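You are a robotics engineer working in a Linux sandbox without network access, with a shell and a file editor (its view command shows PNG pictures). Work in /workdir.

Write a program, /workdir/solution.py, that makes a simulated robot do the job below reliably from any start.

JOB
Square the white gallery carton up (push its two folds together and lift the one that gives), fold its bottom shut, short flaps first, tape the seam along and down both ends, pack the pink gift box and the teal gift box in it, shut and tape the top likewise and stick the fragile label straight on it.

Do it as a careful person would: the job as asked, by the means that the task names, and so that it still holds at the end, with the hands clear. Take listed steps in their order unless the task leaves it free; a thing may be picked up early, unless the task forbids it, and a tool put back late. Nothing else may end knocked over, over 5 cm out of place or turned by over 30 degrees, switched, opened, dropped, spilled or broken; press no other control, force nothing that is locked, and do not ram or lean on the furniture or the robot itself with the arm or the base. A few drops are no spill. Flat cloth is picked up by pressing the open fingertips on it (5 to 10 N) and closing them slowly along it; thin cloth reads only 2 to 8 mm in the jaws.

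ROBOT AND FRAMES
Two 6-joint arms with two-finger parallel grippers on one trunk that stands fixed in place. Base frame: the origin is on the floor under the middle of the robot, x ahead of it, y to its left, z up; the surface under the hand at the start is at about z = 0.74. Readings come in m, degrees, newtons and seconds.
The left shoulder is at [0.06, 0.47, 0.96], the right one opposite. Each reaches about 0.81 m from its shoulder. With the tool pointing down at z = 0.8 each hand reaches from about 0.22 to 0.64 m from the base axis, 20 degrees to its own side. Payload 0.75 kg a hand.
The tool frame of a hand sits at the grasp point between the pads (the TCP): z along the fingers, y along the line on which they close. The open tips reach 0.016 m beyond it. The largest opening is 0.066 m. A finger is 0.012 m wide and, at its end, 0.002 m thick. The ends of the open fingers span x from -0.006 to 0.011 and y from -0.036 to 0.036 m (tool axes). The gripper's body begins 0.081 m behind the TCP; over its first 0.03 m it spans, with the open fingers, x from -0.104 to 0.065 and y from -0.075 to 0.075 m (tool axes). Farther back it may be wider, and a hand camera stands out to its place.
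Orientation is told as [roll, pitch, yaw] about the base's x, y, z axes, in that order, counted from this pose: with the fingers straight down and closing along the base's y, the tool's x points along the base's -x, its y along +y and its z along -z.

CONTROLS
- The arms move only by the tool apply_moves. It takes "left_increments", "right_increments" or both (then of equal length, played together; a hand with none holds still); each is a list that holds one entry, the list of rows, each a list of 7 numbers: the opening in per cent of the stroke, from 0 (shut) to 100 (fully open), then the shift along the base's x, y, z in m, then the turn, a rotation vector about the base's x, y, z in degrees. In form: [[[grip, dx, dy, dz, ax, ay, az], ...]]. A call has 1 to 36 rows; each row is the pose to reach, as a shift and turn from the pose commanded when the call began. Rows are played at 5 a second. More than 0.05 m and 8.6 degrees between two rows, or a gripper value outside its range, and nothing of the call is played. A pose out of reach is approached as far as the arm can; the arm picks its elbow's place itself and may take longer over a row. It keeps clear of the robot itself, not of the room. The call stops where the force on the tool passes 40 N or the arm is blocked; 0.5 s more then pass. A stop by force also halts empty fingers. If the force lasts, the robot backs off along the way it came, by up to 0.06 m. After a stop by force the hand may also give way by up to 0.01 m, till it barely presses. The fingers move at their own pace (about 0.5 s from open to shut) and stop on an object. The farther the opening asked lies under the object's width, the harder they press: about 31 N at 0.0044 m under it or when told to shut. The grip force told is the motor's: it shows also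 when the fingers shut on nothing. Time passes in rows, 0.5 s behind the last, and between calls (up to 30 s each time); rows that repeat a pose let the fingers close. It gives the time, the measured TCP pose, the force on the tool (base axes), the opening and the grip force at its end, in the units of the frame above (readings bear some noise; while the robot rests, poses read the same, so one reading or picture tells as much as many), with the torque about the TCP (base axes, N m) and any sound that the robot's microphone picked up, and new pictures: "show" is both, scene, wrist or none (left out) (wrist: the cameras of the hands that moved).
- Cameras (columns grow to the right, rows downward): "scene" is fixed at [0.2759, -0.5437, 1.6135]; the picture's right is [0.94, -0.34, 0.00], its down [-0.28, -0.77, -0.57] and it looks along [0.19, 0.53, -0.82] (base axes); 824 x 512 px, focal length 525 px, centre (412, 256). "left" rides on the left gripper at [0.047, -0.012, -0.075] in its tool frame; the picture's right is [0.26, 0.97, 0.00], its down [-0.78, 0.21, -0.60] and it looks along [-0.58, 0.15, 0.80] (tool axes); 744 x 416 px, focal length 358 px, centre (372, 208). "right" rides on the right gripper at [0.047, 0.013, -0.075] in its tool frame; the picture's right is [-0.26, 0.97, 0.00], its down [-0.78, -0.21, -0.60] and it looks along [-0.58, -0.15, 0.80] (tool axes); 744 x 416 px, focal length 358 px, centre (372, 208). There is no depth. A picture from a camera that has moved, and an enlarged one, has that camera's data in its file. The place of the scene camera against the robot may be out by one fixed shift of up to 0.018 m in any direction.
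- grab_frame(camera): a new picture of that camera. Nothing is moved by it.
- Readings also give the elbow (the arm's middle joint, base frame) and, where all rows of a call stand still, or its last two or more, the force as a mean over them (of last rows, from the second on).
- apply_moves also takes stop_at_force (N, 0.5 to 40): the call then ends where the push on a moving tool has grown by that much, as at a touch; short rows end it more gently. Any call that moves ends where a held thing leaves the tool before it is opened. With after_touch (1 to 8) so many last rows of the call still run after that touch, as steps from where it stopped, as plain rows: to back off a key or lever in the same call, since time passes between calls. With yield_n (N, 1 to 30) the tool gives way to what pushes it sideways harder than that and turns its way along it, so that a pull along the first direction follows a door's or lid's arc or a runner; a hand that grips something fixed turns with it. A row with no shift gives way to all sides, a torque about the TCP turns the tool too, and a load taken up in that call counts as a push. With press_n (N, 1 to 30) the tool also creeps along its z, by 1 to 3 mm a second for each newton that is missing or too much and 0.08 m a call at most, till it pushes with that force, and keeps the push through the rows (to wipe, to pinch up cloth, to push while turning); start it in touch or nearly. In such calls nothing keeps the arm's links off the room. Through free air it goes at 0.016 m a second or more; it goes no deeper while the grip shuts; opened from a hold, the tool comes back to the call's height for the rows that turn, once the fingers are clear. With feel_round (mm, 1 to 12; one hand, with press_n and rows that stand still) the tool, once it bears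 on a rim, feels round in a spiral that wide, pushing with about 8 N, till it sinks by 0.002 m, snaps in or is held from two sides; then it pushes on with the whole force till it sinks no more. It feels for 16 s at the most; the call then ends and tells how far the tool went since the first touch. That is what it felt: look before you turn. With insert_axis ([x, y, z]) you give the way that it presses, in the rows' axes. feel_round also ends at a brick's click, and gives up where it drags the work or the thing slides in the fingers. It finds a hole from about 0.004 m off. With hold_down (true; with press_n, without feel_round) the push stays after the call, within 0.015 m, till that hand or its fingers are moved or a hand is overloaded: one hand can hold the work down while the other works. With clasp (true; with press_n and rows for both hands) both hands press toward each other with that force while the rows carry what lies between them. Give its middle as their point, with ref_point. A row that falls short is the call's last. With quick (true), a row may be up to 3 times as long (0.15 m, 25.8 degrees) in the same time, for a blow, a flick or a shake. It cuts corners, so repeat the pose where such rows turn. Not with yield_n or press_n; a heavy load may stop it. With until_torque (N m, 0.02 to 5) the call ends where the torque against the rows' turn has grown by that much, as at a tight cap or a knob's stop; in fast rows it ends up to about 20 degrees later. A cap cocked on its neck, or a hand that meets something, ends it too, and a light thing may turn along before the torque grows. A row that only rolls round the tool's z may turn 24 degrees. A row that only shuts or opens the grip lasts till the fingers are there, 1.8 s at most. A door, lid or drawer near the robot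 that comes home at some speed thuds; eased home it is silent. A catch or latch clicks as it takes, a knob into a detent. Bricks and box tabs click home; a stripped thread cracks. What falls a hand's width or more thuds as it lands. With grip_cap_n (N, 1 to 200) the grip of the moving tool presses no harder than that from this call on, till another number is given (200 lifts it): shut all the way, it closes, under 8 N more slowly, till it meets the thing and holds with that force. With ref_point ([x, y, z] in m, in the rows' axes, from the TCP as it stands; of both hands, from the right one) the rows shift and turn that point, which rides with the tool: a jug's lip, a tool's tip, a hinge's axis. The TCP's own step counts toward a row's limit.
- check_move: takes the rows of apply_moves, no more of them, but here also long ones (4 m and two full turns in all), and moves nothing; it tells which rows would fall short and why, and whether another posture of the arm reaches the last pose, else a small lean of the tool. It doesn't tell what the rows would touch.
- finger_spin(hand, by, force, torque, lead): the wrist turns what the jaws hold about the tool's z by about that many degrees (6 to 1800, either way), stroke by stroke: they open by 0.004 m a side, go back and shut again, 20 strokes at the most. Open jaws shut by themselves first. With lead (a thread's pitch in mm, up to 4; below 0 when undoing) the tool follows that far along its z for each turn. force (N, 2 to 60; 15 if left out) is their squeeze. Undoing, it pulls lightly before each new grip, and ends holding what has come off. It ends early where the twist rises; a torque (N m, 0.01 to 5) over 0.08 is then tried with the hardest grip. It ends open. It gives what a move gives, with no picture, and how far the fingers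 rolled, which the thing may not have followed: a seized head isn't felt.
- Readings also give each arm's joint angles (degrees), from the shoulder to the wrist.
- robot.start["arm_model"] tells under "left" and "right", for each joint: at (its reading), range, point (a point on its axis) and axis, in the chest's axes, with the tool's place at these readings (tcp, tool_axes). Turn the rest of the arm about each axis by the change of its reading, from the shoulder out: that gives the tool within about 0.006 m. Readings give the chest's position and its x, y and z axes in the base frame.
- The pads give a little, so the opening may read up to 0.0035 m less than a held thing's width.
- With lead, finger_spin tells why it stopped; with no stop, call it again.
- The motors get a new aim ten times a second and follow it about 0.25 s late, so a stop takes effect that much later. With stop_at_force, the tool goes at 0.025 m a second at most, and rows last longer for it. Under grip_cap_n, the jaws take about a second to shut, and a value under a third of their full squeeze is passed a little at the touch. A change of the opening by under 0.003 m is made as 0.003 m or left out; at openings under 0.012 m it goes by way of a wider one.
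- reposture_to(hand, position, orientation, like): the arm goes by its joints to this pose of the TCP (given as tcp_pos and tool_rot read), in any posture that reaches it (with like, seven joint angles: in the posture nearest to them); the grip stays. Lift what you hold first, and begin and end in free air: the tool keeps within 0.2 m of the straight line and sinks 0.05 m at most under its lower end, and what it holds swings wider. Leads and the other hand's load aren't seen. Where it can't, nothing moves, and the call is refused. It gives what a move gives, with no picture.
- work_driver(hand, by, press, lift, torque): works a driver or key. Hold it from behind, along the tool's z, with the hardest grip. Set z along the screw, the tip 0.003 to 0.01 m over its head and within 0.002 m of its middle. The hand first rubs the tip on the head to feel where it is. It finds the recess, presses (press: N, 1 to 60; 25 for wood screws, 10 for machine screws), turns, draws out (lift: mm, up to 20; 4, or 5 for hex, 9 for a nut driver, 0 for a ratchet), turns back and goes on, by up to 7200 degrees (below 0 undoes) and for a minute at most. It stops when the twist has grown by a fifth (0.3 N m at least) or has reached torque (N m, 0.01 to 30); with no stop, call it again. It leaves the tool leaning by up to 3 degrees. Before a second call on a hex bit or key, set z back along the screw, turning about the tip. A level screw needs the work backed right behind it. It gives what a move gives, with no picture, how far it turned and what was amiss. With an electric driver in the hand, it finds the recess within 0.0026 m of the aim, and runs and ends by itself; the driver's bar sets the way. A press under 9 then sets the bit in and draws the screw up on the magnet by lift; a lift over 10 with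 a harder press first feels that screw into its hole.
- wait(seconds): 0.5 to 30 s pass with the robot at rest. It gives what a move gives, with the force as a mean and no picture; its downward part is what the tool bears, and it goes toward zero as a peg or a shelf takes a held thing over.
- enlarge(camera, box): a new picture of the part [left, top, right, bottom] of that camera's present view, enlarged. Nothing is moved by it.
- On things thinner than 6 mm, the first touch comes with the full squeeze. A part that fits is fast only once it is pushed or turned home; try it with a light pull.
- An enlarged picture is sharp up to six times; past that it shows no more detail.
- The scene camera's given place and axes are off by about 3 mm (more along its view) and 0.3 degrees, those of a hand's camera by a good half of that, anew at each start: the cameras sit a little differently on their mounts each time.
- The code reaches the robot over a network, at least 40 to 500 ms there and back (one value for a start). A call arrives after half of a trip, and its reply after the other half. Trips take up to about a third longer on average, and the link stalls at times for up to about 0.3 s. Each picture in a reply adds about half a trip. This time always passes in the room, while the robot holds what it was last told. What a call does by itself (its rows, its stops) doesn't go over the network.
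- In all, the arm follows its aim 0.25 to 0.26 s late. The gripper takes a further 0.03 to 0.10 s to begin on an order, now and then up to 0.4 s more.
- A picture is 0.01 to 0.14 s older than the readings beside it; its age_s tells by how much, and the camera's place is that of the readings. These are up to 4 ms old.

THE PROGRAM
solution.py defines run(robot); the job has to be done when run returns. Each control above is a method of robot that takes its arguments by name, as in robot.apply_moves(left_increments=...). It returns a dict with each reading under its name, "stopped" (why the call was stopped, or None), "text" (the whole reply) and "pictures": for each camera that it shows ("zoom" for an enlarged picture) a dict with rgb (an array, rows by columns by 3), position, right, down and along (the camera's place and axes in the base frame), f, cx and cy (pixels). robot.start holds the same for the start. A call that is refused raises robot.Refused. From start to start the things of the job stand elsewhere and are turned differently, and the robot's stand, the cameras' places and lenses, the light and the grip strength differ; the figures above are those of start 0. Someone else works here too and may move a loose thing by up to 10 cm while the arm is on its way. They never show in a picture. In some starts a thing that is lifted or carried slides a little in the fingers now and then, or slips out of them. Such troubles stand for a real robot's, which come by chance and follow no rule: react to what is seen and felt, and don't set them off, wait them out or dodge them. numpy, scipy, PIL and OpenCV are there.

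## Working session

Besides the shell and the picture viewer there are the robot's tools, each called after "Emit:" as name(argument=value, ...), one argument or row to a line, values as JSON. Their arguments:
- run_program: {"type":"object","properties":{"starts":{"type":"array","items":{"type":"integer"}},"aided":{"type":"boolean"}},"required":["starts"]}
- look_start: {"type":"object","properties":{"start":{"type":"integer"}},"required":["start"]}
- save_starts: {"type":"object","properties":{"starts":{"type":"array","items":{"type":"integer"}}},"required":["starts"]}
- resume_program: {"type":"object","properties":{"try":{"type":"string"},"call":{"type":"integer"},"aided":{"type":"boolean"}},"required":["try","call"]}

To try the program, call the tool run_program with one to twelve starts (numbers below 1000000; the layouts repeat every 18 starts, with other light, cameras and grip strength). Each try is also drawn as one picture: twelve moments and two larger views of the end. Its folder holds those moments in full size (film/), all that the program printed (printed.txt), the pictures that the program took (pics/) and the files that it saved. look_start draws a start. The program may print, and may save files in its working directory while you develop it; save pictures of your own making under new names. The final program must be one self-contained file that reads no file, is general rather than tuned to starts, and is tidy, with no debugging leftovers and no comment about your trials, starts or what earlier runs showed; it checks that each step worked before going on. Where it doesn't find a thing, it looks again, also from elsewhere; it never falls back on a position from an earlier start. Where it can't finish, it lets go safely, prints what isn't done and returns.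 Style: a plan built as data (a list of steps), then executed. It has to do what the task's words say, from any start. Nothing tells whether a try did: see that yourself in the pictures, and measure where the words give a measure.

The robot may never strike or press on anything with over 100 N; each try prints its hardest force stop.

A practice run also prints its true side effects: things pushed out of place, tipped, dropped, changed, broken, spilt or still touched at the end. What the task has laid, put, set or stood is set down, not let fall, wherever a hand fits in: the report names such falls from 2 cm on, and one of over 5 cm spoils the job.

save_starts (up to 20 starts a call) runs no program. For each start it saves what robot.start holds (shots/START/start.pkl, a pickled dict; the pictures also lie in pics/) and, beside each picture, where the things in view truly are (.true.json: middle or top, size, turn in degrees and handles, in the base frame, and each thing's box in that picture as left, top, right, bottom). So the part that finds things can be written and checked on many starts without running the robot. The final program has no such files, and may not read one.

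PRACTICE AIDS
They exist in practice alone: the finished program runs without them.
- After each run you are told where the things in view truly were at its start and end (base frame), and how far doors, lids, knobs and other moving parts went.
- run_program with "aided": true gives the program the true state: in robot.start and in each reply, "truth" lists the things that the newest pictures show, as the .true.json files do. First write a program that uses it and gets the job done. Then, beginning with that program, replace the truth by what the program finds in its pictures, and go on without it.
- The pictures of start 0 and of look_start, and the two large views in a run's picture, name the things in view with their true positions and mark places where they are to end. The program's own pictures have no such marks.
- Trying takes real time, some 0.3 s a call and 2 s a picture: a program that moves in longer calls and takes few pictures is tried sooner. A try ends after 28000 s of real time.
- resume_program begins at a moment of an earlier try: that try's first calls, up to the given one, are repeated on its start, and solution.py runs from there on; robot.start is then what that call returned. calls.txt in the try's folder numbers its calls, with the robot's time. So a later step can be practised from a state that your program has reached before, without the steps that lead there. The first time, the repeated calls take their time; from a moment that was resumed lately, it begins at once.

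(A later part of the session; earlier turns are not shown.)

```bash
cd /workdir; cat src/a_geom.py src/f_mover.py src/g_things.py src/p_job.py
```

```text
import contextlib
import copy
import itertools
import re
from collections import namedtuple
from functools import cached_property

import cv2
import numpy as np
from scipy.ndimage import map_coordinates
from scipy.optimize import least_squares
from scipy.spatial.transform import Rotation

# ---------------------------------------------------------------- geometry

X, Y, Z = np.eye(3)
DOWN = np.diag([-1.0, 1.0, -1.0])    # tool axes with the fingers straight down


class Trouble(Exception):
    """A step could not be done or did not work."""


class Slipped(Trouble):
    """A held thing has left the hand."""


class NoPosture(Trouble):
    """A hand cannot follow any of the paths offered."""


def vec(*values):
    return np.array(values, float)


def unit(v):
    v = np.asarray(v, float)
    return v / np.linalg.norm(v, axis=-1, keepdims=True)


def about(axis, degrees):
    """Rotation matrices about a coordinate axis, for one angle or many."""
    a = np.radians(degrees)
    m = np.zeros(np.shape(a) + (3, 3))
    i, j = (axis + 1) % 3, (axis + 2) % 3
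    m[..., axis, axis] = 1
    m[..., i, i] = m[..., j, j] = np.cos(a)
    m[..., j, i] = np.sin(a)
    m[..., i, j] = -np.sin(a)
    return m


def rx(degrees):
    return about(0, degrees)


def ry(degrees):
    return about(1, degrees)


def rz(degrees):
    return about(2, degrees)


def spin(rotvec):
    return Rotation.from_rotvec(rotvec, degrees=True).as_matrix()


def rotvec(matrix):
    return Rotation.from_matrix(matrix).as_rotvec(degrees=True)


def angle_between(a, b):
    return np.linalg.norm(rotvec(b @ a.T))


def blend(a, b, t):
    return spin(t * rotvec(b @ a.T)) @ a


def wrap(degrees, period=360):
    return (degrees + period / 2) % period - period / 2


def cosd(degrees):
    return np.cos(np.radians(degrees))


def sind(degrees):
    return np.sin(np.radians(degrees))


def heading(v):
    return np.degrees(np.arctan2(v[1], v[0]))


def aimed(yaw, pitch=0.0, roll=0.0):
    """Tool axes with the fingers raised by pitch from straight down toward yaw."""
    return rz(yaw) @ ry(-pitch) @ DOWN @ rz(roll)


def tool_axes(along, closing):
    """Tool axes from the way the fingers point and the line on which they close."""
    z = unit(along)
    y = unit(closing - z * np.dot(closing, z))
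    return np.column_stack([np.cross(y, z), y, z])


class Frame:
    """A place and axes; calling it maps its own coordinates to the parent's."""

    def __init__(self, p, R=np.eye(3)):
        self.p, self.R = np.array(p, float), np.array(R, float)

    def __call__(self, *point):
        return self.p + np.asarray(point[0] if len(point) == 1 else point, float) @ self.R.T

    def __matmul__(self, other):
        return Frame(self(other.p), self.R @ other.R)

    def __add__(self, shift):
        return Frame(self.p + shift, self.R)

    def __sub__(self, shift):
        return Frame(self.p - shift, self.R)

    def local(self, points):
        return (np.asarray(points, float) - self.p) @ self.R

    def inverse(self):
        return Frame(-self.p @ self.R, self.R.T)

    def turned(self, R, pivot):
        return Frame(pivot + R @ (self.p - pivot), R @ self.R)

    def near(self, other, distance, degrees):
        return np.linalg.norm(self.p - other.p) < distance and angle_between(self.R, other.R) < degrees

    def toward(self, other, t):
        return Frame(self.p + (other.p - self.p) * t, blend(self.R, other.R, t))


def placed(point, R, tool_point):
    """The tool frame with axes R that has its own tool_point at point."""
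    return Frame(point - R @ tool_point, R)


class Mover(Rig):
    """Finds postures and ways for the hands among the things on the table."""

    def __init__(self, robot):
        super().__init__(robot)
        self.things = {}    # what stands on the table, by name

    def tool(self, h, opening=None, skip=0):
        hand = hand_boxes(self.opening[h] if opening is None else opening, skip)
        return hand if self.loads[h] is None else Boxes.join([hand, self.loads[h]])

    def surroundings(self, h, ignore=()):
        parts = [TRUNK] + [thing.boxes() for name, thing in self.things.items() if name not in ignore]
        if 'table' not in ignore:
            parts.append(TABLE)
        if other(h) not in ignore:
            parts.append(arm_boxes(self.arms[other(h)], self.goal[other(h)], self.tool(other(h))))
        return Boxes.join(parts)

    @contextlib.contextmanager
    def keeping_clear(self, parts):
        """Plans made meanwhile also avoid these boxes."""
        self.things['reserved'] = Thing(Frame(Z * 0), Boxes.join(parts))
        try:
            yield
        finally:
            del self.things['reserved']

    def rate(self, h, frames, tool, around):
        """The better wrist posture for a path, as (score, joints); a score under 0 rules it out."""
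        best = -np.inf, None
        for q in self.arms[h].solve(frames):
            if not leeway(q).min() > 1:
                continue
            swing = np.abs(np.diff(q[:, 3], prepend=q[0, 3]))[np.abs(q[:, 4]) < 20].max(initial=0)
            ease = min(leeway(q).min() / 12, (np.abs(q[[0, -1], 4]).min() - 8) / 15, (q[:, 2].min() - 22) / 22,
                       (45 - swing) / 30)
            if ease < 0:
                continue
            score = min(1, ease, arm_boxes(self.arms[h], q, tool).gaps(around, 0.02).min() / 0.015)
            score *= 1 - np.abs(q[0] - self.goal[h]).sum() / 4000
            if score > best[0]:
                best = score, q
        return best

    def choose(self, h, path, options, opening=None, ignore=(), skip=2, free_start=True):
        """Ranks the options as (score, option, joints). Each path(*option) has to begin in free air;
        later on, the ignored things and the fingers' first skip slices don't count."""
        tool, around = self.tool(h, opening, skip), self.surroundings(h, ignore)
        whole, everything = self.tool(h, opening), self.surroundings(h) if free_start else around
        rated = []
        for i, option in enumerate(options):
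            score, q = self.rate(h, path(*option), tool, around)
            if score > 0 and arm_boxes(self.arms[h], q[:1], whole).gaps(everything, 0.01)[0] > 0.001:
                rated.append((score * (1 - 0.15 * i / len(options)), option, q))
        if not rated:
            raise NoPosture(f'the {h} hand has no posture for {path.__name__.replace("_", " ")}')
        return sorted(rated, key=lambda r: -r[0])

    def travel(self, h, q, opening=None):
        """Goes to these joint readings round whatever is in the way."""
        if h in self.adrift:
            self.repose(h, self.q(h))
        if opening is not None and opening < self.opening[h]:
            self.move(**{h: opening})
        tool, around = self.tool(h, opening), self.surroundings(h)
        if np.abs(q - self.goal[h]).max() > 0.01:
            route = find_route(self.goal[h], q, lambda rows: arm_boxes(self.arms[h], rows, tool).gaps(around, 0.02))
            self.sweep(h, route, opening)
        if h in self.adrift or np.abs(self.q(h) - q).max() > 10:
            self.repose(h, q)
        if opening is not None and opening != self.opening[h]:
            self.move(**{h: opening})

    def approach(self, h, path, options, opening=None, ignore=(), skip=2):
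        """Goes to the beginning of the best path, and gives its option."""
        _, option, q = self.choose(h, path, options, opening, ignore, skip)[0]
        self.travel(h, q[0], opening)
        return option

    def room(self, name, frames, thing=None):
        """The least gap between the thing at these frames and the other things."""
        others = [TRUNK] + [one.boxes() for other_name, one in self.things.items() if other_name != name]
        shape = (thing or self.things[name]).own_shape()
        return shape.carried(np.array([f.p for f in frames]), np.array([f.R for f in frames])).gaps(Boxes.join(others)).min()
# ------------------------------------------------------------------ things

LENGTH, WIDTH, HEIGHT = 0.2, 0.14, 0.1       # the carton, between its creases
FLAP, CARD, INSET = 0.07, 0.0035, 0.003
SHORT, LONG, SIDES = (0, 180), (90, 270), (0, 90, 180, 270)
CREASE = {0: 0.047, 90: 0.051, 180: 0.047, 270: 0.051}    # from the middle of each wall
GIFTS = 'pink gift box', 'teal gift box'
GIFT = vec(0.125, 0.056, 0.034)
GIFT_SHAPE = Boxes.spanning((-GIFT[0] / 2, GIFT[0] / 2, -GIFT[1] / 2, GIFT[1] / 2, 0, GIFT[2]))
GIFT_LID = Boxes.spanning((-GIFT[0] / 2, GIFT[0] / 2, -GIFT[1] / 2, GIFT[1] / 2, 0.014, GIFT[2]))
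# The label: x toward its red band. Its feeder has the same frame.
LABEL_END = 0.057
LABEL_SHAPE = Boxes.spanning((-LABEL_END, LABEL_END, -0.038, 0.038, -0.0005, 0))
LABEL_WHITE = Boxes.spanning((-LABEL_END, 0.0365, -0.038, 0.038, -0.0005, 0))
LABEL_BAND = Boxes.spanning((0.0365, LABEL_END, -0.038, 0.038, -0.0005, 0))
FEEDER_TOP = 0.075
FEEDER_SHAPE = Boxes.join([Boxes.spanning((-0.022, 0.085, -0.058, 0.058, -FEEDER_TOP, -0.002)), LABEL_WHITE])
BOARD_SHAPE = Boxes.spanning(*[(0.03 * k, 0.3, -1, 1, 0.09 * k, 0.09 * k + 0.09) for k in range(3)])
CLUTTER_SHAPE = Boxes.spanning((0.2, 1, -1, 1, 0, 0.11))    # where things may stand that are not yet found
# The tape gun, lying on its side: x toward the nose, z along the rollers.
GUN_ROLL, ROLL_RADIUS, HUB_RADIUS, TAPE_HALF = vec(0.036, 0.0105, 0), 0.054, 0.037, 0.024
GUN_ROLLER, ROLLER_RADIUS = vec(0.143, -0.051, 0), 0.012
GUN_HANDLE = Boxes.spanning((-0.15, -0.023, -0.0275, -0.007, -0.016, 0.013))
GUN_SHAPE = Boxes.join([GUN_HANDLE, Boxes.spanning(
    (-0.016, 0.092, -0.03, 0.047, -0.029, 0.029), (0, 0.076, -0.046, 0.063, -0.029, 0.029),
    (0.09, 0.134, -0.055, 0, -0.029, 0.026), (0.131, 0.155, -0.0635, -0.0395, -0.029, 0.026))])


class Thing:
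    """A rigid thing: its frame, its shape in that frame, its colour, and the part that has this colour."""
    spread = 0.01, 0.01, 4    # how far a fit may take the parameters of varied()

    def __init__(self, frame, shape, colour=None, coloured=None, period=360):
        self.frame, self.shape, self.colour, self.coloured = frame, shape, colour, coloured
        self.period = period    # turned by so much, it looks the same

    def boxes(self):
        return self.shape.at(self.frame)

    def body(self):
        return self.boxes() if self.coloured is None else self.coloured.at(self.frame)

    def coloured_toward(self, eye, points):
        """Whether the eye, looking toward each point, sees the thing's colour."""
        return self.body().hide(eye, points, 9)

    def edges(self):
        return self.body().edges(0.005)

    def at(self, frame):
        thing = copy.copy(self)
        thing.frame = frame
        return thing

    def moved(self, x, y, turn):
        return self.at(self.frame.turned(rz(turn), self.frame.p) + vec(x, y, 0))

    def varied(self, parameters):
        return self.moved(*parameters)

    def forms(self):
        """How the thing may look if it is not quite as expected."""
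        return [self]

    def on_table(self):
        return self.at(self.frame + Z * (TABLE_TOP - self.boxes().lowest()))

    def own_shape(self):
        return self.boxes().at(self.frame.inverse())


def disc(middle, radius, half):
    """A cylinder along z, made of boxes."""
    turns = rz(np.arange(0, 180, 15))
    return Boxes(np.tile(middle, (len(turns), 1)), turns, vec(radius, 0.1316 * radius, half))


def ring(middle, radius, step):
    """Points round a circle about z, and its directions there."""
    turns = rz(np.arange(0, 360, step))
    return middle + radius * turns[..., 0], turns[..., 1]


def strip(a, b, width, z0, z1):
    """A box on the left of the line from a to b, between two heights."""
    a, b = vec(*a, 0), vec(*b, 0)
    return Boxes.spanning((0, np.linalg.norm(b - a), 0, width, z0, z1)).at(Frame(a, rz(heading(b - a))))


class Gun(Thing):
    """The tape gun; it is known by its red handle and its amber tape, which the grey side plate may hide."""
    band = strip((0.125, -0.039), (0.085, 0.033), 0.0003, -TAPE_HALF, TAPE_HALF)
    bright = Boxes.join([GUN_HANDLE, disc(GUN_ROLL, ROLL_RADIUS, TAPE_HALF), band])
    dull = Boxes.join([disc(GUN_ROLLER, ROLLER_RADIUS, 0.026), strip((0.072, 0.028), (-0.035, 0.028), 0.056, -0.03, -0.027),
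                       strip((0.15, -0.042), (0.072, 0.028), 0.015, -0.03, -0.027),
                       strip((0, -0.0335), (0.12, -0.052), 0.035, -0.03, -0.027)])

    def __init__(self, frame):
        super().__init__(frame, GUN_SHAPE, 'glowing', Boxes.join([self.bright, self.dull]))

    def coloured_toward(self, eye, points):
        bright, dull = (part.at(self.frame).entries(eye, points).max(-1).min(0) for part in (self.bright, self.dull))
        return bright < dull

    def edges(self):
        rings = [ring(GUN_ROLL + Z * TAPE_HALF, HUB_RADIUS, 7.5)] + [
            ring(middle + Z * side * half, radius, step) for side in (-1, 1) for middle, radius, half, step in
            ((GUN_ROLL, ROLL_RADIUS, TAPE_HALF, 7.5), (GUN_ROLLER, ROLLER_RADIUS, 0.026, 6))]
        points, ways = self.band.edges(0.004)
        lengthwise = np.abs(ways[:, 2]) < 0.5
        points, ways = map(np.concatenate, zip(GUN_HANDLE.edges(0.008), (points[lengthwise], ways[lengthwise]), *rings))
        return self.frame(points), ways @ self.frame.R.T


class Carton(Thing):
    """The carton. Its frame lies in its middle, x along the seams, z toward the flaps in work.
    A wall is named by the heading of its outer face, a flap by its wall and its end (1 upper, -1 lower).
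    Skew is how far the short walls are turned from square; flap angles count inward from straight."""

    def __init__(self, frame, skew, flaps, front):
        super().__init__(frame, None, 'white', period=180)
        self.skew, self.flaps, self.front = skew, flaps, front

    @property
    def spread(self):
        """A flap stays straight until it is bent; the carton can rock only where it stands on its flaps."""
        in_work = self.frame.R[2, 2] > 0.7 and not self.is_shut(1)
        flaps = [10 if end == 1 and in_work or 4 < self.flaps[side, end] < 80 else 0.3 for end in (1, -1) for side in SIDES]
        rock = 0.8 if abs(self.frame.R[2, 2]) > 0.7 else 0.05
        return 0.01, 0.01, 4, rock, rock, 5, *flaps

    def is_shut(self, end):
        return min(self.flaps[side, end] for side in LONG) >= 85

    def bent(self, flaps, skew=None):
        return Carton(self.frame, self.skew if skew is None else skew, {**self.flaps, **flaps}, self.front)

    def varied(self, p):
        flaps = zip([(side, end) for end in (1, -1) for side in SIDES], p[6:])
        carton = self.bent({flap: self.flaps[flap] + change for flap, change in flaps}, self.skew + p[5])
        rocked = spin(vec(p[3], p[4], 0) + rotvec(self.level().R @ self.frame.R.T))
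        return carton.at(self.frame.turned(rocked, self.frame.p)).moved(*p[:3]).on_table()

    def resting(self):
        """The frames in which it can come to rest on an end or a wall, the nearest first."""
        ups = [self.frame.R[:, 2], -self.frame.R[:, 2]] + [self.wall(side).R[:, 0] for side in SIDES]
        ups = sorted(ups, key=lambda v: -v[2])
        return [Frame(self.frame.p, Rotation.align_vectors(Z, up)[0].as_matrix() @ self.frame.R) for up in ups if up[2] > 0.15]

    def level(self):
        return self.resting()[0]

    def forms(self):
        """Let go aslant, it falls either way; with no flap folded it shears; untaped flaps spring open."""
        if self.level().R[2] @ self.frame.R[2] < 0.98:
            return [self.at(frame).on_table() for frame in self.resting()]
        if max(self.flaps.values()) < 15:
            return [self] + [self.sheared(skew).on_table() for skew in (-88, -63, -40, -15, 5) if abs(skew - self.skew) > 10]
        if min(self.flaps[side, 1] for side in LONG) > 30:
            return [self, self.bent({(side, 1): 52 if self.is_shut(1) else 90 for side in LONG})]
        return [self]

    def base(self):
        """The middle of the front wall's inner face: x away from the upper flaps, z into the carton."""
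        return self.wall(self.front) @ Frame(-X * CARD / 2, -np.column_stack([Z, Y, X]))

    def sheared(self, skew):
        """The carton with another skew, its front wall left where it is."""
        carton = self.bent({}, skew)
        return carton.at(carton.frame + (self.base().p - carton.base().p))

    def from_other_end(self):
        """The same carton, with z toward its other flaps."""
        return Carton(Frame(self.frame.p, self.frame.R @ rx(180)), -self.skew,
                      {(-side % 360, -end): angle for (side, end), angle in self.flaps.items()}, -self.front % 360)

    def facing(self, way):
        """The same carton, with x the way along its seams that is nearer to this one."""
        if self.frame.R[:, 0] @ way >= 0:
            return self
        return Carton(Frame(self.frame.p, self.frame.R @ rz(180)), self.skew,
                      {((side + 180) % 360, end): angle for (side, end), angle in self.flaps.items()},
                      (self.front + 180) % 360)

    def wall(self, side):
        """A wall's frame: x out of its face, z toward the upper flaps."""
        if side in SHORT:
            R, middle = rz(side + self.skew), rz(side) @ X * LENGTH / 2
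        else:
            R, middle = rz(side), rz(side + self.skew) @ X * WIDTH / 2
        return self.frame @ Frame(middle + R @ X * CARD / 2, R)

    def flap(self, side, end=1, angle=None):
        """A flap's frame: x out of its face, z from its crease to its edge."""
        angle = self.flaps[side, end] if angle is None else angle
        return self.wall(side) @ Frame(Z * end * CREASE[side], rx(90 - 90 * end) @ ry(-angle))

    def boxes(self):
        parts = []
        for side in SIDES:
            half = (WIDTH if side in SHORT else LENGTH) / 2
            wall = Boxes.spanning((-CARD / 2, CARD / 2, -half, half, -CREASE[side], CREASE[side]))
            flap = Boxes.spanning((-CARD / 2, CARD / 2, INSET - half, half - INSET, 0, FLAP))
            parts += [wall.at(self.wall(side))] + [flap.at(self.flap(side, end)) for end in (1, -1)]
        return Boxes.join(parts)

    def body(self):
        """It is too dark inside to see through the middle."""
        across = WIDTH / 2 * cosd(self.skew)
        return Boxes.join([self.boxes(), Boxes.spanning((-LENGTH / 2, LENGTH / 2, -across, across, -0.001, 0.001)).at(self.frame)])

    def coloured_toward(self, eye, points):
        """The cut edges of the flaps are brown, and so is the tape on a shut end."""
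        body = self.body()
        entries = body.entries(eye, points)
        box = entries.max(-1).argmin(0)
        entry = entries[box, np.arange(len(points))]
        hit = eye + (points - eye) * np.minimum(entry.max(-1, keepdims=True), 9)
        outer = ((hit - body.middle[box]) * body.axes[box, :, 2]).sum(1) > 0.004 - FLAP / 2
        cut = (box % 3 > 0) & (entry.argmax(-1) > 0) & outer
        _, y, z = self.frame.local(hit).T
        taped = (np.abs(y) < TAPE_HALF) & np.where(z > 0, self.is_shut(1), self.is_shut(-1))
        return np.isfinite(entry[:, 0]) & (box < 12) & ~cut & ~taped

    def edges(self):
        return self.boxes().edges(0.01)


def flat_carton():
    """The carton as it comes: on its front wall, with its bottom flaps toward the robot."""
    flaps = {(side, end): 0.0 for side in SIDES for end in (1, -1)}
    return Carton(Frame(vec(0, 0, 0), np.column_stack([Y, -Z, -X])), -88.0, flaps, 90).on_table()




# ------------------------------------------------------------------ the job

class Job(Packing):
    def __init__(self, robot):
        super().__init__(robot)
        self.calibrated = False
        self.things['clutter'] = Thing(Frame(Z * TABLE_TOP), CLUTTER_SHAPE)

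    def is_calibrated(self):
        return self.calibrated

    def get_bearings(self):
        self.overview = self.view('scene', self.robot.start['pictures']['scene'])
        self.find_flat_carton()
        self.calibrated = self.calibrate()

    def all_found(self):
        return 'clutter' not in self.things

    def find_things(self):
        wanted = {name: Thing(Frame(Z * TABLE_TOP), GIFT_SHAPE, name.split()[0], GIFT_LID, 180) for name in GIFTS}
        wanted['gun'] = Gun(Frame(Z * 0)).on_table()
        wanted['feeder'] = Thing(Frame(Z * 0), FEEDER_SHAPE, 'grey').on_table()
        for name, thing in wanted.items():
            if name not in self.things:
                self.search(name, thing)
        del self.things['clutter']

    def recover(self, trouble=None):
        """Gets the hands clear and sets down what they hold, except the label while there is hope for it."""
        for h in HANDS:
            if h in self.held and isinstance(trouble, Slipped):
                self.release(h, self.opening[h])
            elif h in self.held and self.held[h].name == 'carton':
                self.go(h, self.aim(h) - Z * (self.carried(h).boxes().lowest() - TABLE_TOP), 0.008)
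                self.release(h, 0.03)
        for h in HANDS[::-1]:
            self.withdraw(h)
        for h, held in list(self.held.items()):
            if held.name == 'gun':
                self.lay_gun(held.thing.frame)
            elif held.name != 'label' or trouble is None:
                self.put_down(h, held.thing.frame)
            self.rest(h)

    def achieve(self, step):
        """Checks, acts and checks again, till the step's aim is met or its attempts are used up."""
        for attempt in range(step.attempts + 1):
            try:
                if step.check(self, *step.arguments):
                    return True
                if attempt < step.attempts:
                    step.act(self, *step.arguments)
                    for h in HANDS:
                        self.withdraw(h)
            except Trouble as trouble:
                print(f'{step.what}: {trouble}')
                with contextlib.suppress(Trouble):
                    self.recover(trouble)
        return False


Step = namedtuple('Step', 'what check act arguments attempts', defaults=((), 4))


def shutting(end):
    return [Step(f'stand the carton with its {end} up', Job.stands, Job.stand, (end, FOLDING_PLACE), 6),
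            Step(f'fold the short flaps of the {end}', Job.short_flaps_shut, Job.fold_short_flaps, (), 6),
            Step(f'fold the long flaps of the {end}', Job.long_flaps_folded, Job.fold_long_flaps),
            Step(f'tape the {end}', Job.is_taped, Job.tape)]


PLAN = [Step('find the carton and calibrate on it', Job.is_calibrated, Job.get_bearings),
        Step('find the other things', Job.all_found, Job.find_things),
        Step('square the carton up', Job.is_square, Job.square_up, (), 10),
        *shutting('bottom'),
        Step('turn the carton over', Job.stands, Job.stand, ('top', FILLING_PLACE), 8),
        *[Step(f'pack the {name}', Job.is_packed, Job.pack, (name,), 8) for name in GIFTS],
        *shutting('top'),
        Step('put the gun back', Job.gun_is_home, Job.return_gun),
        Step('stick the label on', Job.is_labelled, Job.stick_label)]


def run(robot):
    job = Job(robot)
    for i, step in enumerate(PLAN):
        if not job.achieve(step):
            with contextlib.suppress(Trouble):
                job.recover()
            print('Not done: ' + '; '.join(later.what for later in PLAN[i:]))
            return
    print('The carton is packed, taped and labelled.')
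```

```bash
cd /workdir; cat dev/dev3.py dev/plan.py dev/mk dev/sum dev/log dev/x1.py dev/tr.py dev/lib.py; cat dev/ed.py
```

```text
import os, glob, pickle, builtins, time
def print(*a):
    with open('log.txt','a') as f: f.write(' '.join(str(x) for x in a)+'\n')
np.set_printoptions(suppress=True,linewidth=200)
class _P(pickle.Pickler):
    def reducer_override(s,o):
        if isinstance(o,type) and globals().get(o.__name__) is o and o.__module__ not in('builtins',) and not o.__module__.startswith(('numpy','scipy')): return eval,(f'__import__("builtins")._G["{o.__name__}"]',)
        return NotImplemented
builtins._G=globals()
Thing.period=360
def _get(s): d={k:v for k,v in s.__dict__.items() if k!='tints'}; d['rgb']=cv2.imencode('.jpg',s.rgb,[cv2.IMWRITE_JPEG_QUALITY,97,cv2.IMWRITE_JPEG_SAMPLING_FACTOR,cv2.IMWRITE_JPEG_SAMPLING_FACTOR_444])[1]; return d
def _set(s,d): s.__dict__.update(d); s.rgb=cv2.imdecode(d['rgb'],1)
View.__getstate__=_get; View.__setstate__=_set
def dump(o,path):
    os.makedirs(os.path.dirname(path),exist_ok=True)
    with open(path,'wb') as f: _P(f).dump(o)
def mm(v): return (np.asarray(v)*1000).round().astype(int)
NAMES={90:'front',0:'left',180:'right',270:'back'}
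def true_carton(T,like=None):
    "the carton from the truth, named like the one given"
    n=max(t['n'] for k,t in T.items() if k.startswith('carton'))
    wall=max((T[k] for k in ('carton left wall','carton right wall','carton back wall') if k in T),key=lambda t:t['n'])
    th=wall['now'] if 'back' not in wall['name'] else 180-wall['now']
    C=Carton(Frame(Z*0),th-90,{(s,e):T.get(f'carton {NAMES[s]} {w} flap',{'now':0})['now'] for s in SIDES for e,w in((1,'bottom'),(-1,'top'))},90)
    A,B=[],[]
    for s in SIDES:
        t=T.get(f'carton {NAMES[s]} wall' if s!=90 else 'carton')
        if t and t['n']==n: A.append(C.wall(s).p); B.append(t['centre'])
        if t and t['n']==n and s!=90: A.append(C.wall(s).p+Z*0.1); B.append(np.array(t['centre'])+0.1*np.array(t['axis']))
        for e,w in((1,'bottom'),(-1,'top')):
            t=T.get(f'carton {NAMES[s]} {w} flap')
            if t and t['n']==n: A+=[C.flap(s,e).p,C.flap(s,e)(0,0,0.035)]; B+=[t['pivot'],t['centre']]
    A,B=np.array(A),np.array(B); R=Rotation.align_vectors(B-B.mean(0),A-A.mean(0))[0].as_matrix()
    C=C.at(Frame(B.mean(0)-R@A.mean(0),R)); C.res=np.abs(C.frame(A)-B).max()
    if like is not None:
        if C.frame.R[:,2]@like.frame.R[:,2]<0: C=C.from_other_end()
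        C=C.facing(like.frame.R[:,0])
    return C
def tell(C): return f"{mm(C.frame.p)} psi{heading(C.frame.R[:,0]):.0f} up{C.frame.R[2,2]:.2f} sk{C.skew:.0f} {[round(C.flaps[s,1]) for s in SIDES]} {[round(C.flaps[s,-1]) for s in SIDES]}".replace(', ',',')
def differ(C,T): return f"d{mm(C.frame.p-T.frame.p)} r{rotvec(C.frame.R@T.frame.R.T).round().astype(int)} sk{C.skew-T.skew:.0f} {[round(C.flaps[s,1]-T.flaps[s,1]) for s in SIDES]} {[round(C.flaps[s,-1]-T.flaps[s,-1]) for s in SIDES]}".replace(', ',',')
TRUE={'gun':'red tape gun','feeder':'fragile label','label':'fragile label'}
def compare(name,thing,T):
    try:
        if name=='carton': t=true_carton(T,thing); return 'T'+tell(t)+' | '+differ(thing,t)
        t=T[TRUE.get(name,name)]; c=thing.frame(0,0,GIFT[2]/2 if name in GIFTS else 0)
        return f"T{mm(t['centre'])} yaw{t.get('yaw')} tilt{t.get('tilt')} d{mm(c-t['centre'])} dyaw{wrap(heading(thing.frame.R[:,0])-t.get('yaw',0),90):.1f}"
    except Exception as e: return 'no truth '+tell(thing) if name=='carton' else 'no truth '+str(mm(thing.frame.p))
_Base=globals().get('Job',Eyes)
class Dev(_Base):
    def __init__(s,robot):
        super().__init__(robot); s.n=0; s.truth={}; s.t0=time.time(); s.dry=type(robot).__name__=='R'
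        if not s.dry and robot.start['time']>1:
            best=(9e9,)
            for f in sorted(glob.glob('/workdir/runs/*/st/index.txt'))[::-1]:
                for l in open(f):
                    x=np.array(l.split(),float); best=min(best,(round(np.abs(x[1:]-s.key()).sum(),4),-int(f.split('/')[3][:3]),f[:-9]+f'{int(x[0])}.pkl'))
            print('resumed',best); d=pickle.load(open(best[2],'rb')); [d.pop(k,0) for k in('dry','t0')]; s.__dict__.update(d); s.adrift=d.get('adrift',set())
        s.note(robot.start)
    def note(s,r):
        for t in r.get('truth') or []: s.truth[t['name'].replace('white gallery ','')]={**t,'n':s.n}
    def save(s):
        if s.dry: return
        d={k:v for k,v in s.__dict__.items() if k not in('robot','views','move','play')}; d['reading']={k:v for k,v in s.reading.items() if k!='pictures'}; dump(d,f'st/{s.n}.pkl')
        open('st/index.txt','a').write(' '.join(map(str,[s.n,*s.key()]))+'\n')
    def key(s): return np.r_[s.reading['time']/100,s.reading['left_tcp_pos'],s.reading['right_tcp_pos']]
    def call(s,name,**k):
        r=super().call(name,**k); s.n+=1; s.note(r)
        extra=[l for l in r.get('text','').split('\n') if l and not l.startswith(('time','left_','right_','chest','left joints','right joints','stopped in','stops so far'))]
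        if extra and name not in('grab_frame','enlarge'): print('  TEXT',s.n,str(extra)[:150])
        if r.get('stopped'): print('  STOP',s.n,r['stopped'][:110])
        return r
    def picture(s,camera,name=None,points=None):
        v=super().picture(camera,name,points)
        if not s.dry: dump(dict(view=v,name=name,camera=camera,truth=s.truth,things=s.things,pose={h:s.pose(h) for h in HANDS}),f'v/{s.n:04}.pkl')
        return v
    def match(s,thing,views):
        f=super().match(thing,views); s.lastfit=f'{len(views)}v b{f.borne:.2f} s{f.slack[:3].max():.2f}'
        if not f.sure(): print('   unsure',s.n,s.lastfit)
        return f
    def adopt(s,name,views):
        if name=='carton' and globals().get('CHEAT'):
            t=s.match(s.things[name],views).thing; T=true_carton(s.truth,t); T=T.at(T.frame+s.gauge)
            bad=not t.frame.near(T.frame,0.004,2.5) or abs(t.skew-T.skew)>3 or max(abs(t.flaps[x,1]-T.flaps[x,1]) for x in SIDES)>6
            print(f'  see {s.n}',s.lastfit,'CHEAT' if bad else '','T'+tell(T),'|',differ(t,T)); s.things[name]=T if bad else t; return True
        r=super().adopt(name,views); print(f'  see {s.n} {name[:6]}',s.lastfit,compare(name,s.things[name],s.truth)); return r
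    def least_fold(s,sides,*hands):
        r=super().least_fold(sides,*hands); print(f'  fold {s.n}',compare('carton',s.things['carton'],s.truth)); return r
    def see_gun(s):
        r=super().see_gun(); G=s.held['right'].grip; f=s.pose('right')@G.inverse(); t=s.truth.get('red tape gun')
        print(f'  gun {s.n}',mm(G.p),rotvec(G.R@GUN_SUNK.R.T).round(1),t and mm(f.p-t['centre']),'' if r else 'UNSEEN'); return r
    def repose(s,h,q):
        r=super().repose(h,q)
        if not r: print('  repose refused',s.n,h,q.round())
        return r
    def roll(s,*frames):
        for f in frames:
            super().roll(f)
            if globals().get('GUN') and not s.dry: s.picture('scene','trace',s.things['carton'].edges()[0]+Z*0.05); gun_state(s,s.things['carton'].level())
    def tape_near_wall(s,p): s.save(); print(f"== near wall @{s.n} t{s.reading['time']:.1f}"); super().tape_near_wall(p)
    def find_things(s):
        c=s.things['carton']; s.gauge=(c.frame.p-true_carton(s.truth).frame.p)*vec(1,1,0) if s.truth else 0*Z; print('gauge',mm(s.gauge)); super().find_things()
    def search(s,name,thing):
        super().search(name,thing); print(f'  search {s.n} {name[:6]}',compare(name,s.things[name],s.truth))
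    def approach(s,h,path,*a,**k):
        o=super().approach(h,path,*a,**k)
        if not s.dry: print('  ',s.n,h[0],path.__name__,[x for x in o if not isinstance(x,Frame)])
        return o
    def recover(s,trouble=None):
        import traceback
        if trouble: print('   at',s.n,[f'{f.name}:{f.lineno}' for f in traceback.extract_tb(trouble.__traceback__)][2:])
        s.troubles=getattr(s,'troubles',0)+1
        if s.troubles>globals().get('PATIENCE',0): raise KeyboardInterrupt
        super().recover(trouble)
    def st(s,*hs):
        for h in hs or HANDS:
            print(f"  [{s.n}] t={s.reading['time']:.0f} {h[0]} p{s.pose(h).p.round(4)} e{mm(s.pose(h).p-s.aim(h).p)} F{s.force(h)} w{s.width(h)} g{s.reading[h+'_gripper_force']}")
def why(g,h,frames,opening,ignore=(),skip=2):
    "prints what limits a path"
    tool=g.tool(h,opening,skip)
    parts={'trunk':TRUNK,'table':TABLE,**{n:t.boxes() for n,t in g.things.items() if n not in ignore}}
    if other(h) not in ignore: parts['other']=arm_boxes(g.arms[other(h)],g.goal[other(h)],g.tool(other(h)))
    for q in sorted(g.arms[h].solve(frames),key=lambda q:-leeway(q).min())[:1]:
        print(' leeway',leeway(q).round().tolist(),'q4',q[:,4].round().tolist(),'q2min',q[:,2].min().round())
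        if np.isfinite(q).all() and leeway(q).min()>-10:
            b=arm_boxes(g.arms[h],q,tool)
            for n,p in parts.items():
                d=b.gaps(p,0.02)
                if d.min()<0.015:
                    i=int(np.argmin(d)); k=np.argmin([Boxes(b.middle[i:i+1,j:j+1],b.axes[i:i+1,j:j+1],b.half[i:i+1,j:j+1]).gaps(p)[0] for j in range(b.middle.shape[1])])
                    print('   ',n,mm(d).tolist(),'box',k,'of',b.middle.shape[1])
def run(robot):
    g=Dev(robot)
    try: experiment(g)
    except KeyboardInterrupt: print('halted')
    except Exception as e:
        import traceback; print('TROUBLE',repr(e),[f'{f.name}:{f.lineno}' for f in traceback.extract_tb(e.__traceback__)][1:])
    g.save(); print('end call',g.n,'real',round(time.time()-g.t0),'cpu',round(time.process_time()))
def trace(g,stop=99,cams=('scene',),hs=HANDS):
    "after each move: a picture, the true carton and the hands"
    mv=g.move; n=[0]
    def move(*a,**k):
        mv(*a,**k); n[0]+=1
        import inspect; f=[x for x in inspect.stack()[1:] if x.function not in('go','press','move','lift_off')][0]
        for c in cams: g.picture(c,'trace',(g.things.get('carton') or g.carried('right')).edges()[0] if c=='scene' else None)
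        try: t=tell(true_carton(g.truth,g.things.get('carton')))
        except Exception: t=''
        print(f' trace {g.n} {f.function}:{f.lineno}',t); g.st(*[h for h in hs if h in k])
        if n[0]>=stop: del g.move; raise KeyboardInterrupt
    g.move=move
def true_gun(g):
    t=g.truth['red tape gun']; G=g.pose('right')@g.held['right'].grip.inverse(); c,hp=np.array(t['centre']),np.array(t['handles'][0])
    return Frame(c,spin(np.degrees(np.cross(unit(G.R@vec(-0.0935,-0.017,0)),unit(hp-c))))@G.R)
def gun_state(g,F,tag=''):
    G=true_gun(g); grip=g.held['right'].grip; N=g.pose('right')@grip.inverse(); D=true_carton(g.truth,g.things['carton'])
    print(f' {g.n} {tag} carton',mm(F.local(D.frame.p)),'roller',mm(F.local(G(GUN_ROLLER))),'read',mm(F.local(N(GUN_ROLLER))),'turn',rotvec(N.R.T@G.R).round(1),'eff',(g.effort('right',grip.local(GUN_ROLLER))@F.R).round(1),'w',g.width('right'))
def experiment(g):
    g.troubles=0
    for i,step in enumerate(PLAN):
        if i<getattr(g,'step',0): continue
        if i>=globals().get('UNTIL',99): break
        g.step=i
        def check(g,*a,step=step):
            g.save(); print(f"== {i} {step.what} @{g.n} t{g.reading['time']:.1f}"); return getattr(g,step.check.__name__)(*a)
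        if not g.achieve(step._replace(check=check,act=getattr(Dev,step.act.__name__))): print('FAILED'); return
        g.step=i+1
    print('finished',g.reading['time'])
#!/bin/bash
# mk file [settings...] : builds solution.py with the dev layer; e.g. mk dev/plan.py "RESUME=('078',120)" UNTIL=5
cd /workdir; cat src/[a-y]_*.py dev/dev3.py $1 > solution.py; shift
for a in "$@"; do echo "$a" >> solution.py; done
python3 -m py_compile solution.py && echo built
#!/usr/bin/env python3
"sum first [last] [most lines]: one short account per try"
import sys,glob,re,subprocess,itertools
a=int(sys.argv[1]); b=int(sys.argv[2]) if len(sys.argv)>2 else 999; most=int(sys.argv[3]) if len(sys.argv)>3 else 14
for d in sorted(glob.glob('/workdir/runs/*')):
    k=d.split('/')[-1]
    if not a<=int(k[:3])<=b: continue
    L=subprocess.run(['/workdir/dev/log',k,'5000','150'],capture_output=True,text=True).stdout.split('\n')
    steps=[re.match(r'== (\d+) .*@(\d+)',l).groups() for l in L if re.match(r'== \d',l)]
    print(L[0],' '.join(f"{s}@{','.join(x[1] for x in g)}" for s,g in itertools.groupby(steps,lambda x:x[0])))
    out=[]
    for l in L[1:]:
        m=re.search(r'[| ]d\[([^\]]*)\]',l); far=m and max(abs(int(x)) for x in m.group(1).split())>9
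        if l.startswith('  see') or l.startswith('  fold') or l.startswith('  search'):
            if far: out.append(l)
        elif l and not re.match(r'==|   \d+ [lr] |  gun |resumed|gauge|share|ledge|tape (scene|right)|tape left #{18}|end call',l) and not re.search(r"heard: (rip|snap|, )+'",l): out.append(l)
    if len(out)>most: out=out[:most-4]+[f'   ... {len(out)-most} more']+out[-4:]
    for l in out: print(l[:330])
#!/usr/bin/env python3
"log [run] [tail lines] [width]; '@n' is turned into the number to resume at"
import sys,glob,re,os
r=sys.argv[1] if len(sys.argv)>1 and sys.argv[1]!='-' else sorted(os.listdir('/workdir/runs'))[-1].split('_')[0]
n=int(sys.argv[2]) if len(sys.argv)>2 else 200; w=int(sys.argv[3]) if len(sys.argv)>3 else 220
for d in sorted(glob.glob(f'/workdir/runs/{r}'+('' if '_' in r else '*'))):
    print('####',d.split('/')[-1])
    calls=[(int(l.split()[0]),float(l.split()[1])) for l in open(d+'/calls.txt') if l.split()[0].isdigit()] if os.path.exists(d+'/calls.txt') else []
    f=d+'/log.txt' if os.path.exists(d+'/log.txt') else d+'/printed.txt'
    for l in open(f).read().split('\n')[-n-1:-1]:
        m=re.search(r'@(\d+) t([\d.]+)',l)
        if m and calls: l=l.replace(m.group(0),f'@{min(calls,key=lambda c:abs(c[1]-float(m.group(2))))[0]} t{m.group(2)}')
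        if l.startswith('  TEXT'): l=re.sub(r'approached as far as the arm can|hand out of reach, ','',l)
        print(l[:w if 'TROUBLE' not in l else 900])
def experiment(g):
    pl=g.play; F=g.things['carton'].level()
    def play(tracks,*a,**k):
        pl(tracks,*a,**k); g.picture('scene','trace',F.p+grid((-0.2,0.2),(-0.2,0.2),0.2)+Z*0.03)
        try: t=tell(true_carton(g.truth,g.things.get('carton')))[:40]; gun_state(g,F,''.join(h[0] for h in tracks))
        except Exception as e: t=repr(e)
        print('     ',t,'left tip',mm(F.local(g.pose('left')(TIP))),g.force('left'))
    g.play=play
    g.tape_near_wall(1.0); g.lift_off('left',0.06); g.rest('left')
"tr.py run [scale] [from] [to]: the traced pictures"
exec(open('/workdir/dev/lib.py').read())
k=float(sys.argv[2]) if len(sys.argv)>2 else 0.5; a,b=(int(x) for x in sys.argv[3:5]) if len(sys.argv)>4 else (0,9999)
ims=[]
for d in saved(sys.argv[1],None,'trace'):
    if a<=d['n']<=b: im=cv2.resize(d['view'].rgb,None,fx=k,fy=k,interpolation=cv2.INTER_AREA); cv2.putText(im,str(d['n']),(4,16),0,0.55,(255,255,0),2); ims.append(im)
show(ims,max(1,int(1700/(824*k))))
"loads the sources for offline use"
import glob,pickle,builtins,json,sys,os,time
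for _f in sorted(glob.glob('/workdir/src/[a-y]_*.py')): exec(compile(open(_f).read(),_f,'exec'))
_print=print
if os.path.exists('/workdir/dev/dev3.py'): exec(open('/workdir/dev/dev3.py').read()); print=_print
np.set_printoptions(suppress=True,linewidth=200)
def rundir(run): return glob.glob(f'/workdir/runs/{run}'+('' if '_' in str(run) else '*'))[0]
def state(run,n): return pickle.load(open(rundir(run)+f'/st/{n}.pkl','rb'))
from PIL import Image
def loadpic(path):
    p=json.load(open(path[:-4]+'.json')); p['rgb']=np.array(Image.open(path).convert('RGB')); return p
def shot_truth(s):
    T={}
    for x in sorted(glob.glob(f'/workdir/shots/{s}/pics/*.true.json')):
        d=json.load(open(x))
        for t in (d if isinstance(d,list) else d.get('things',d)): T[t['name'].replace('white gallery ','')]=t
    return T
def plan_view(v,F,xr,yr,res=0.0005,grid=0.02):
    xs=np.arange(xr[0],xr[1],res); ys=np.arange(yr[1],yr[0],-res); P=F(np.stack([*np.meshgrid(xs,ys),np.zeros((len(ys),len(xs)))],-1))
    im=cv2.remap(v.rgb,v.project(P).astype(np.float32),None,cv2.INTER_LINEAR)
    if grid:
        for x in np.arange(np.ceil(xr[0]/grid),xr[1]/grid)*grid:
            u=int(round((x-xr[0])/res)); im[::3,min(u,len(xs)-1)]=(0,255,255); cv2.putText(im,f'{x*1000:.0f}',(u+1,10),0,0.35,(0,0,255))
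        for y in np.arange(np.ceil(yr[0]/grid),yr[1]/grid)*grid:
            u=int(round((yr[1]-y)/res)); im[min(u,len(ys)-1),::3]=(0,255,255); cv2.putText(im,f'{y*1000:.0f}',(1,u-2),0,0.35,(0,0,255))
    return im
def overlay(v,thing,k=1.0,box=None):
    o=Outline(v,thing); im=cv2.resize(v.rgb,None,fx=k,fy=k,interpolation=cv2.INTER_AREA if k<1 else cv2.INTER_CUBIC)
    for u,s in zip((o.pixels+0.5)*k-0.5,o.side): cv2.circle(im,tuple(int(round(x*8)) for x in u),8,(255,0,0) if s else (0,0,255),-1,cv2.LINE_AA,3)
    if box and len(o.pixels): a=np.maximum(o.pixels.min(0)*k-15,0).astype(int); b=(o.pixels.max(0)*k+15).astype(int); im=im[a[1]:b[1],a[0]:b[0]]
    return im
def show(ims,cols=1,name='m'):
    h=max(i.shape[0] for i in ims); w=max(i.shape[1] for i in ims); rows=-(-len(ims)//cols); M=np.zeros((rows*h,cols*w,3),np.uint8)
    for k,i in enumerate(ims): M[k//cols*h:k//cols*h+i.shape[0],k%cols*w:k%cols*w+i.shape[1]]=i if i.ndim==3 else i[...,None]
    Image.fromarray(M).save(f'/workdir/pics/{name}.png')
def saved(run,cam=None,name=None):
    "the saved pictures of a run"
    for f in sorted(glob.glob(rundir(run)+'/v/*.pkl')):
        d=pickle.load(open(f,'rb')); d['n']=int(f[-8:-4])
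        if cam in (None,d['camera']) and name in (None,d['name']): yield d
def judged(v,f,k=1.0):
    "a fit's outline: green borne, red not, blue inner edges"
    im=cv2.resize(v.rgb,None,fx=k,fy=k,interpolation=cv2.INTER_AREA if k<1 else cv2.INTER_CUBIC)
    for o in f.outlines:
        if o.view is v:
            for u,s,b in zip((o.pixels+.5)*k-.5,o.side,o.borne): cv2.circle(im,tuple(int(x) for x in u),2 if s else 1,((0,255,0) if b else (255,0,0)) if s else (0,0,255),-1)
    return im
def sub(f,*pairs):
    f='/workdir/'+f; s=open(f).read()
    for a,b in zip(pairs[::2],pairs[1::2]):
        assert s.count(a)==1,(f,a,s.count(a)); s=s.replace(a,b)
    open(f,'w').write(s)
def between(f,a,b,new):
    f='/workdir/'+f; s=open(f).read(); i=s.index(a); j=s.index(b,i+1) if b else len(s); open(f,'w').write(s[:i]+new+s[j:])
```

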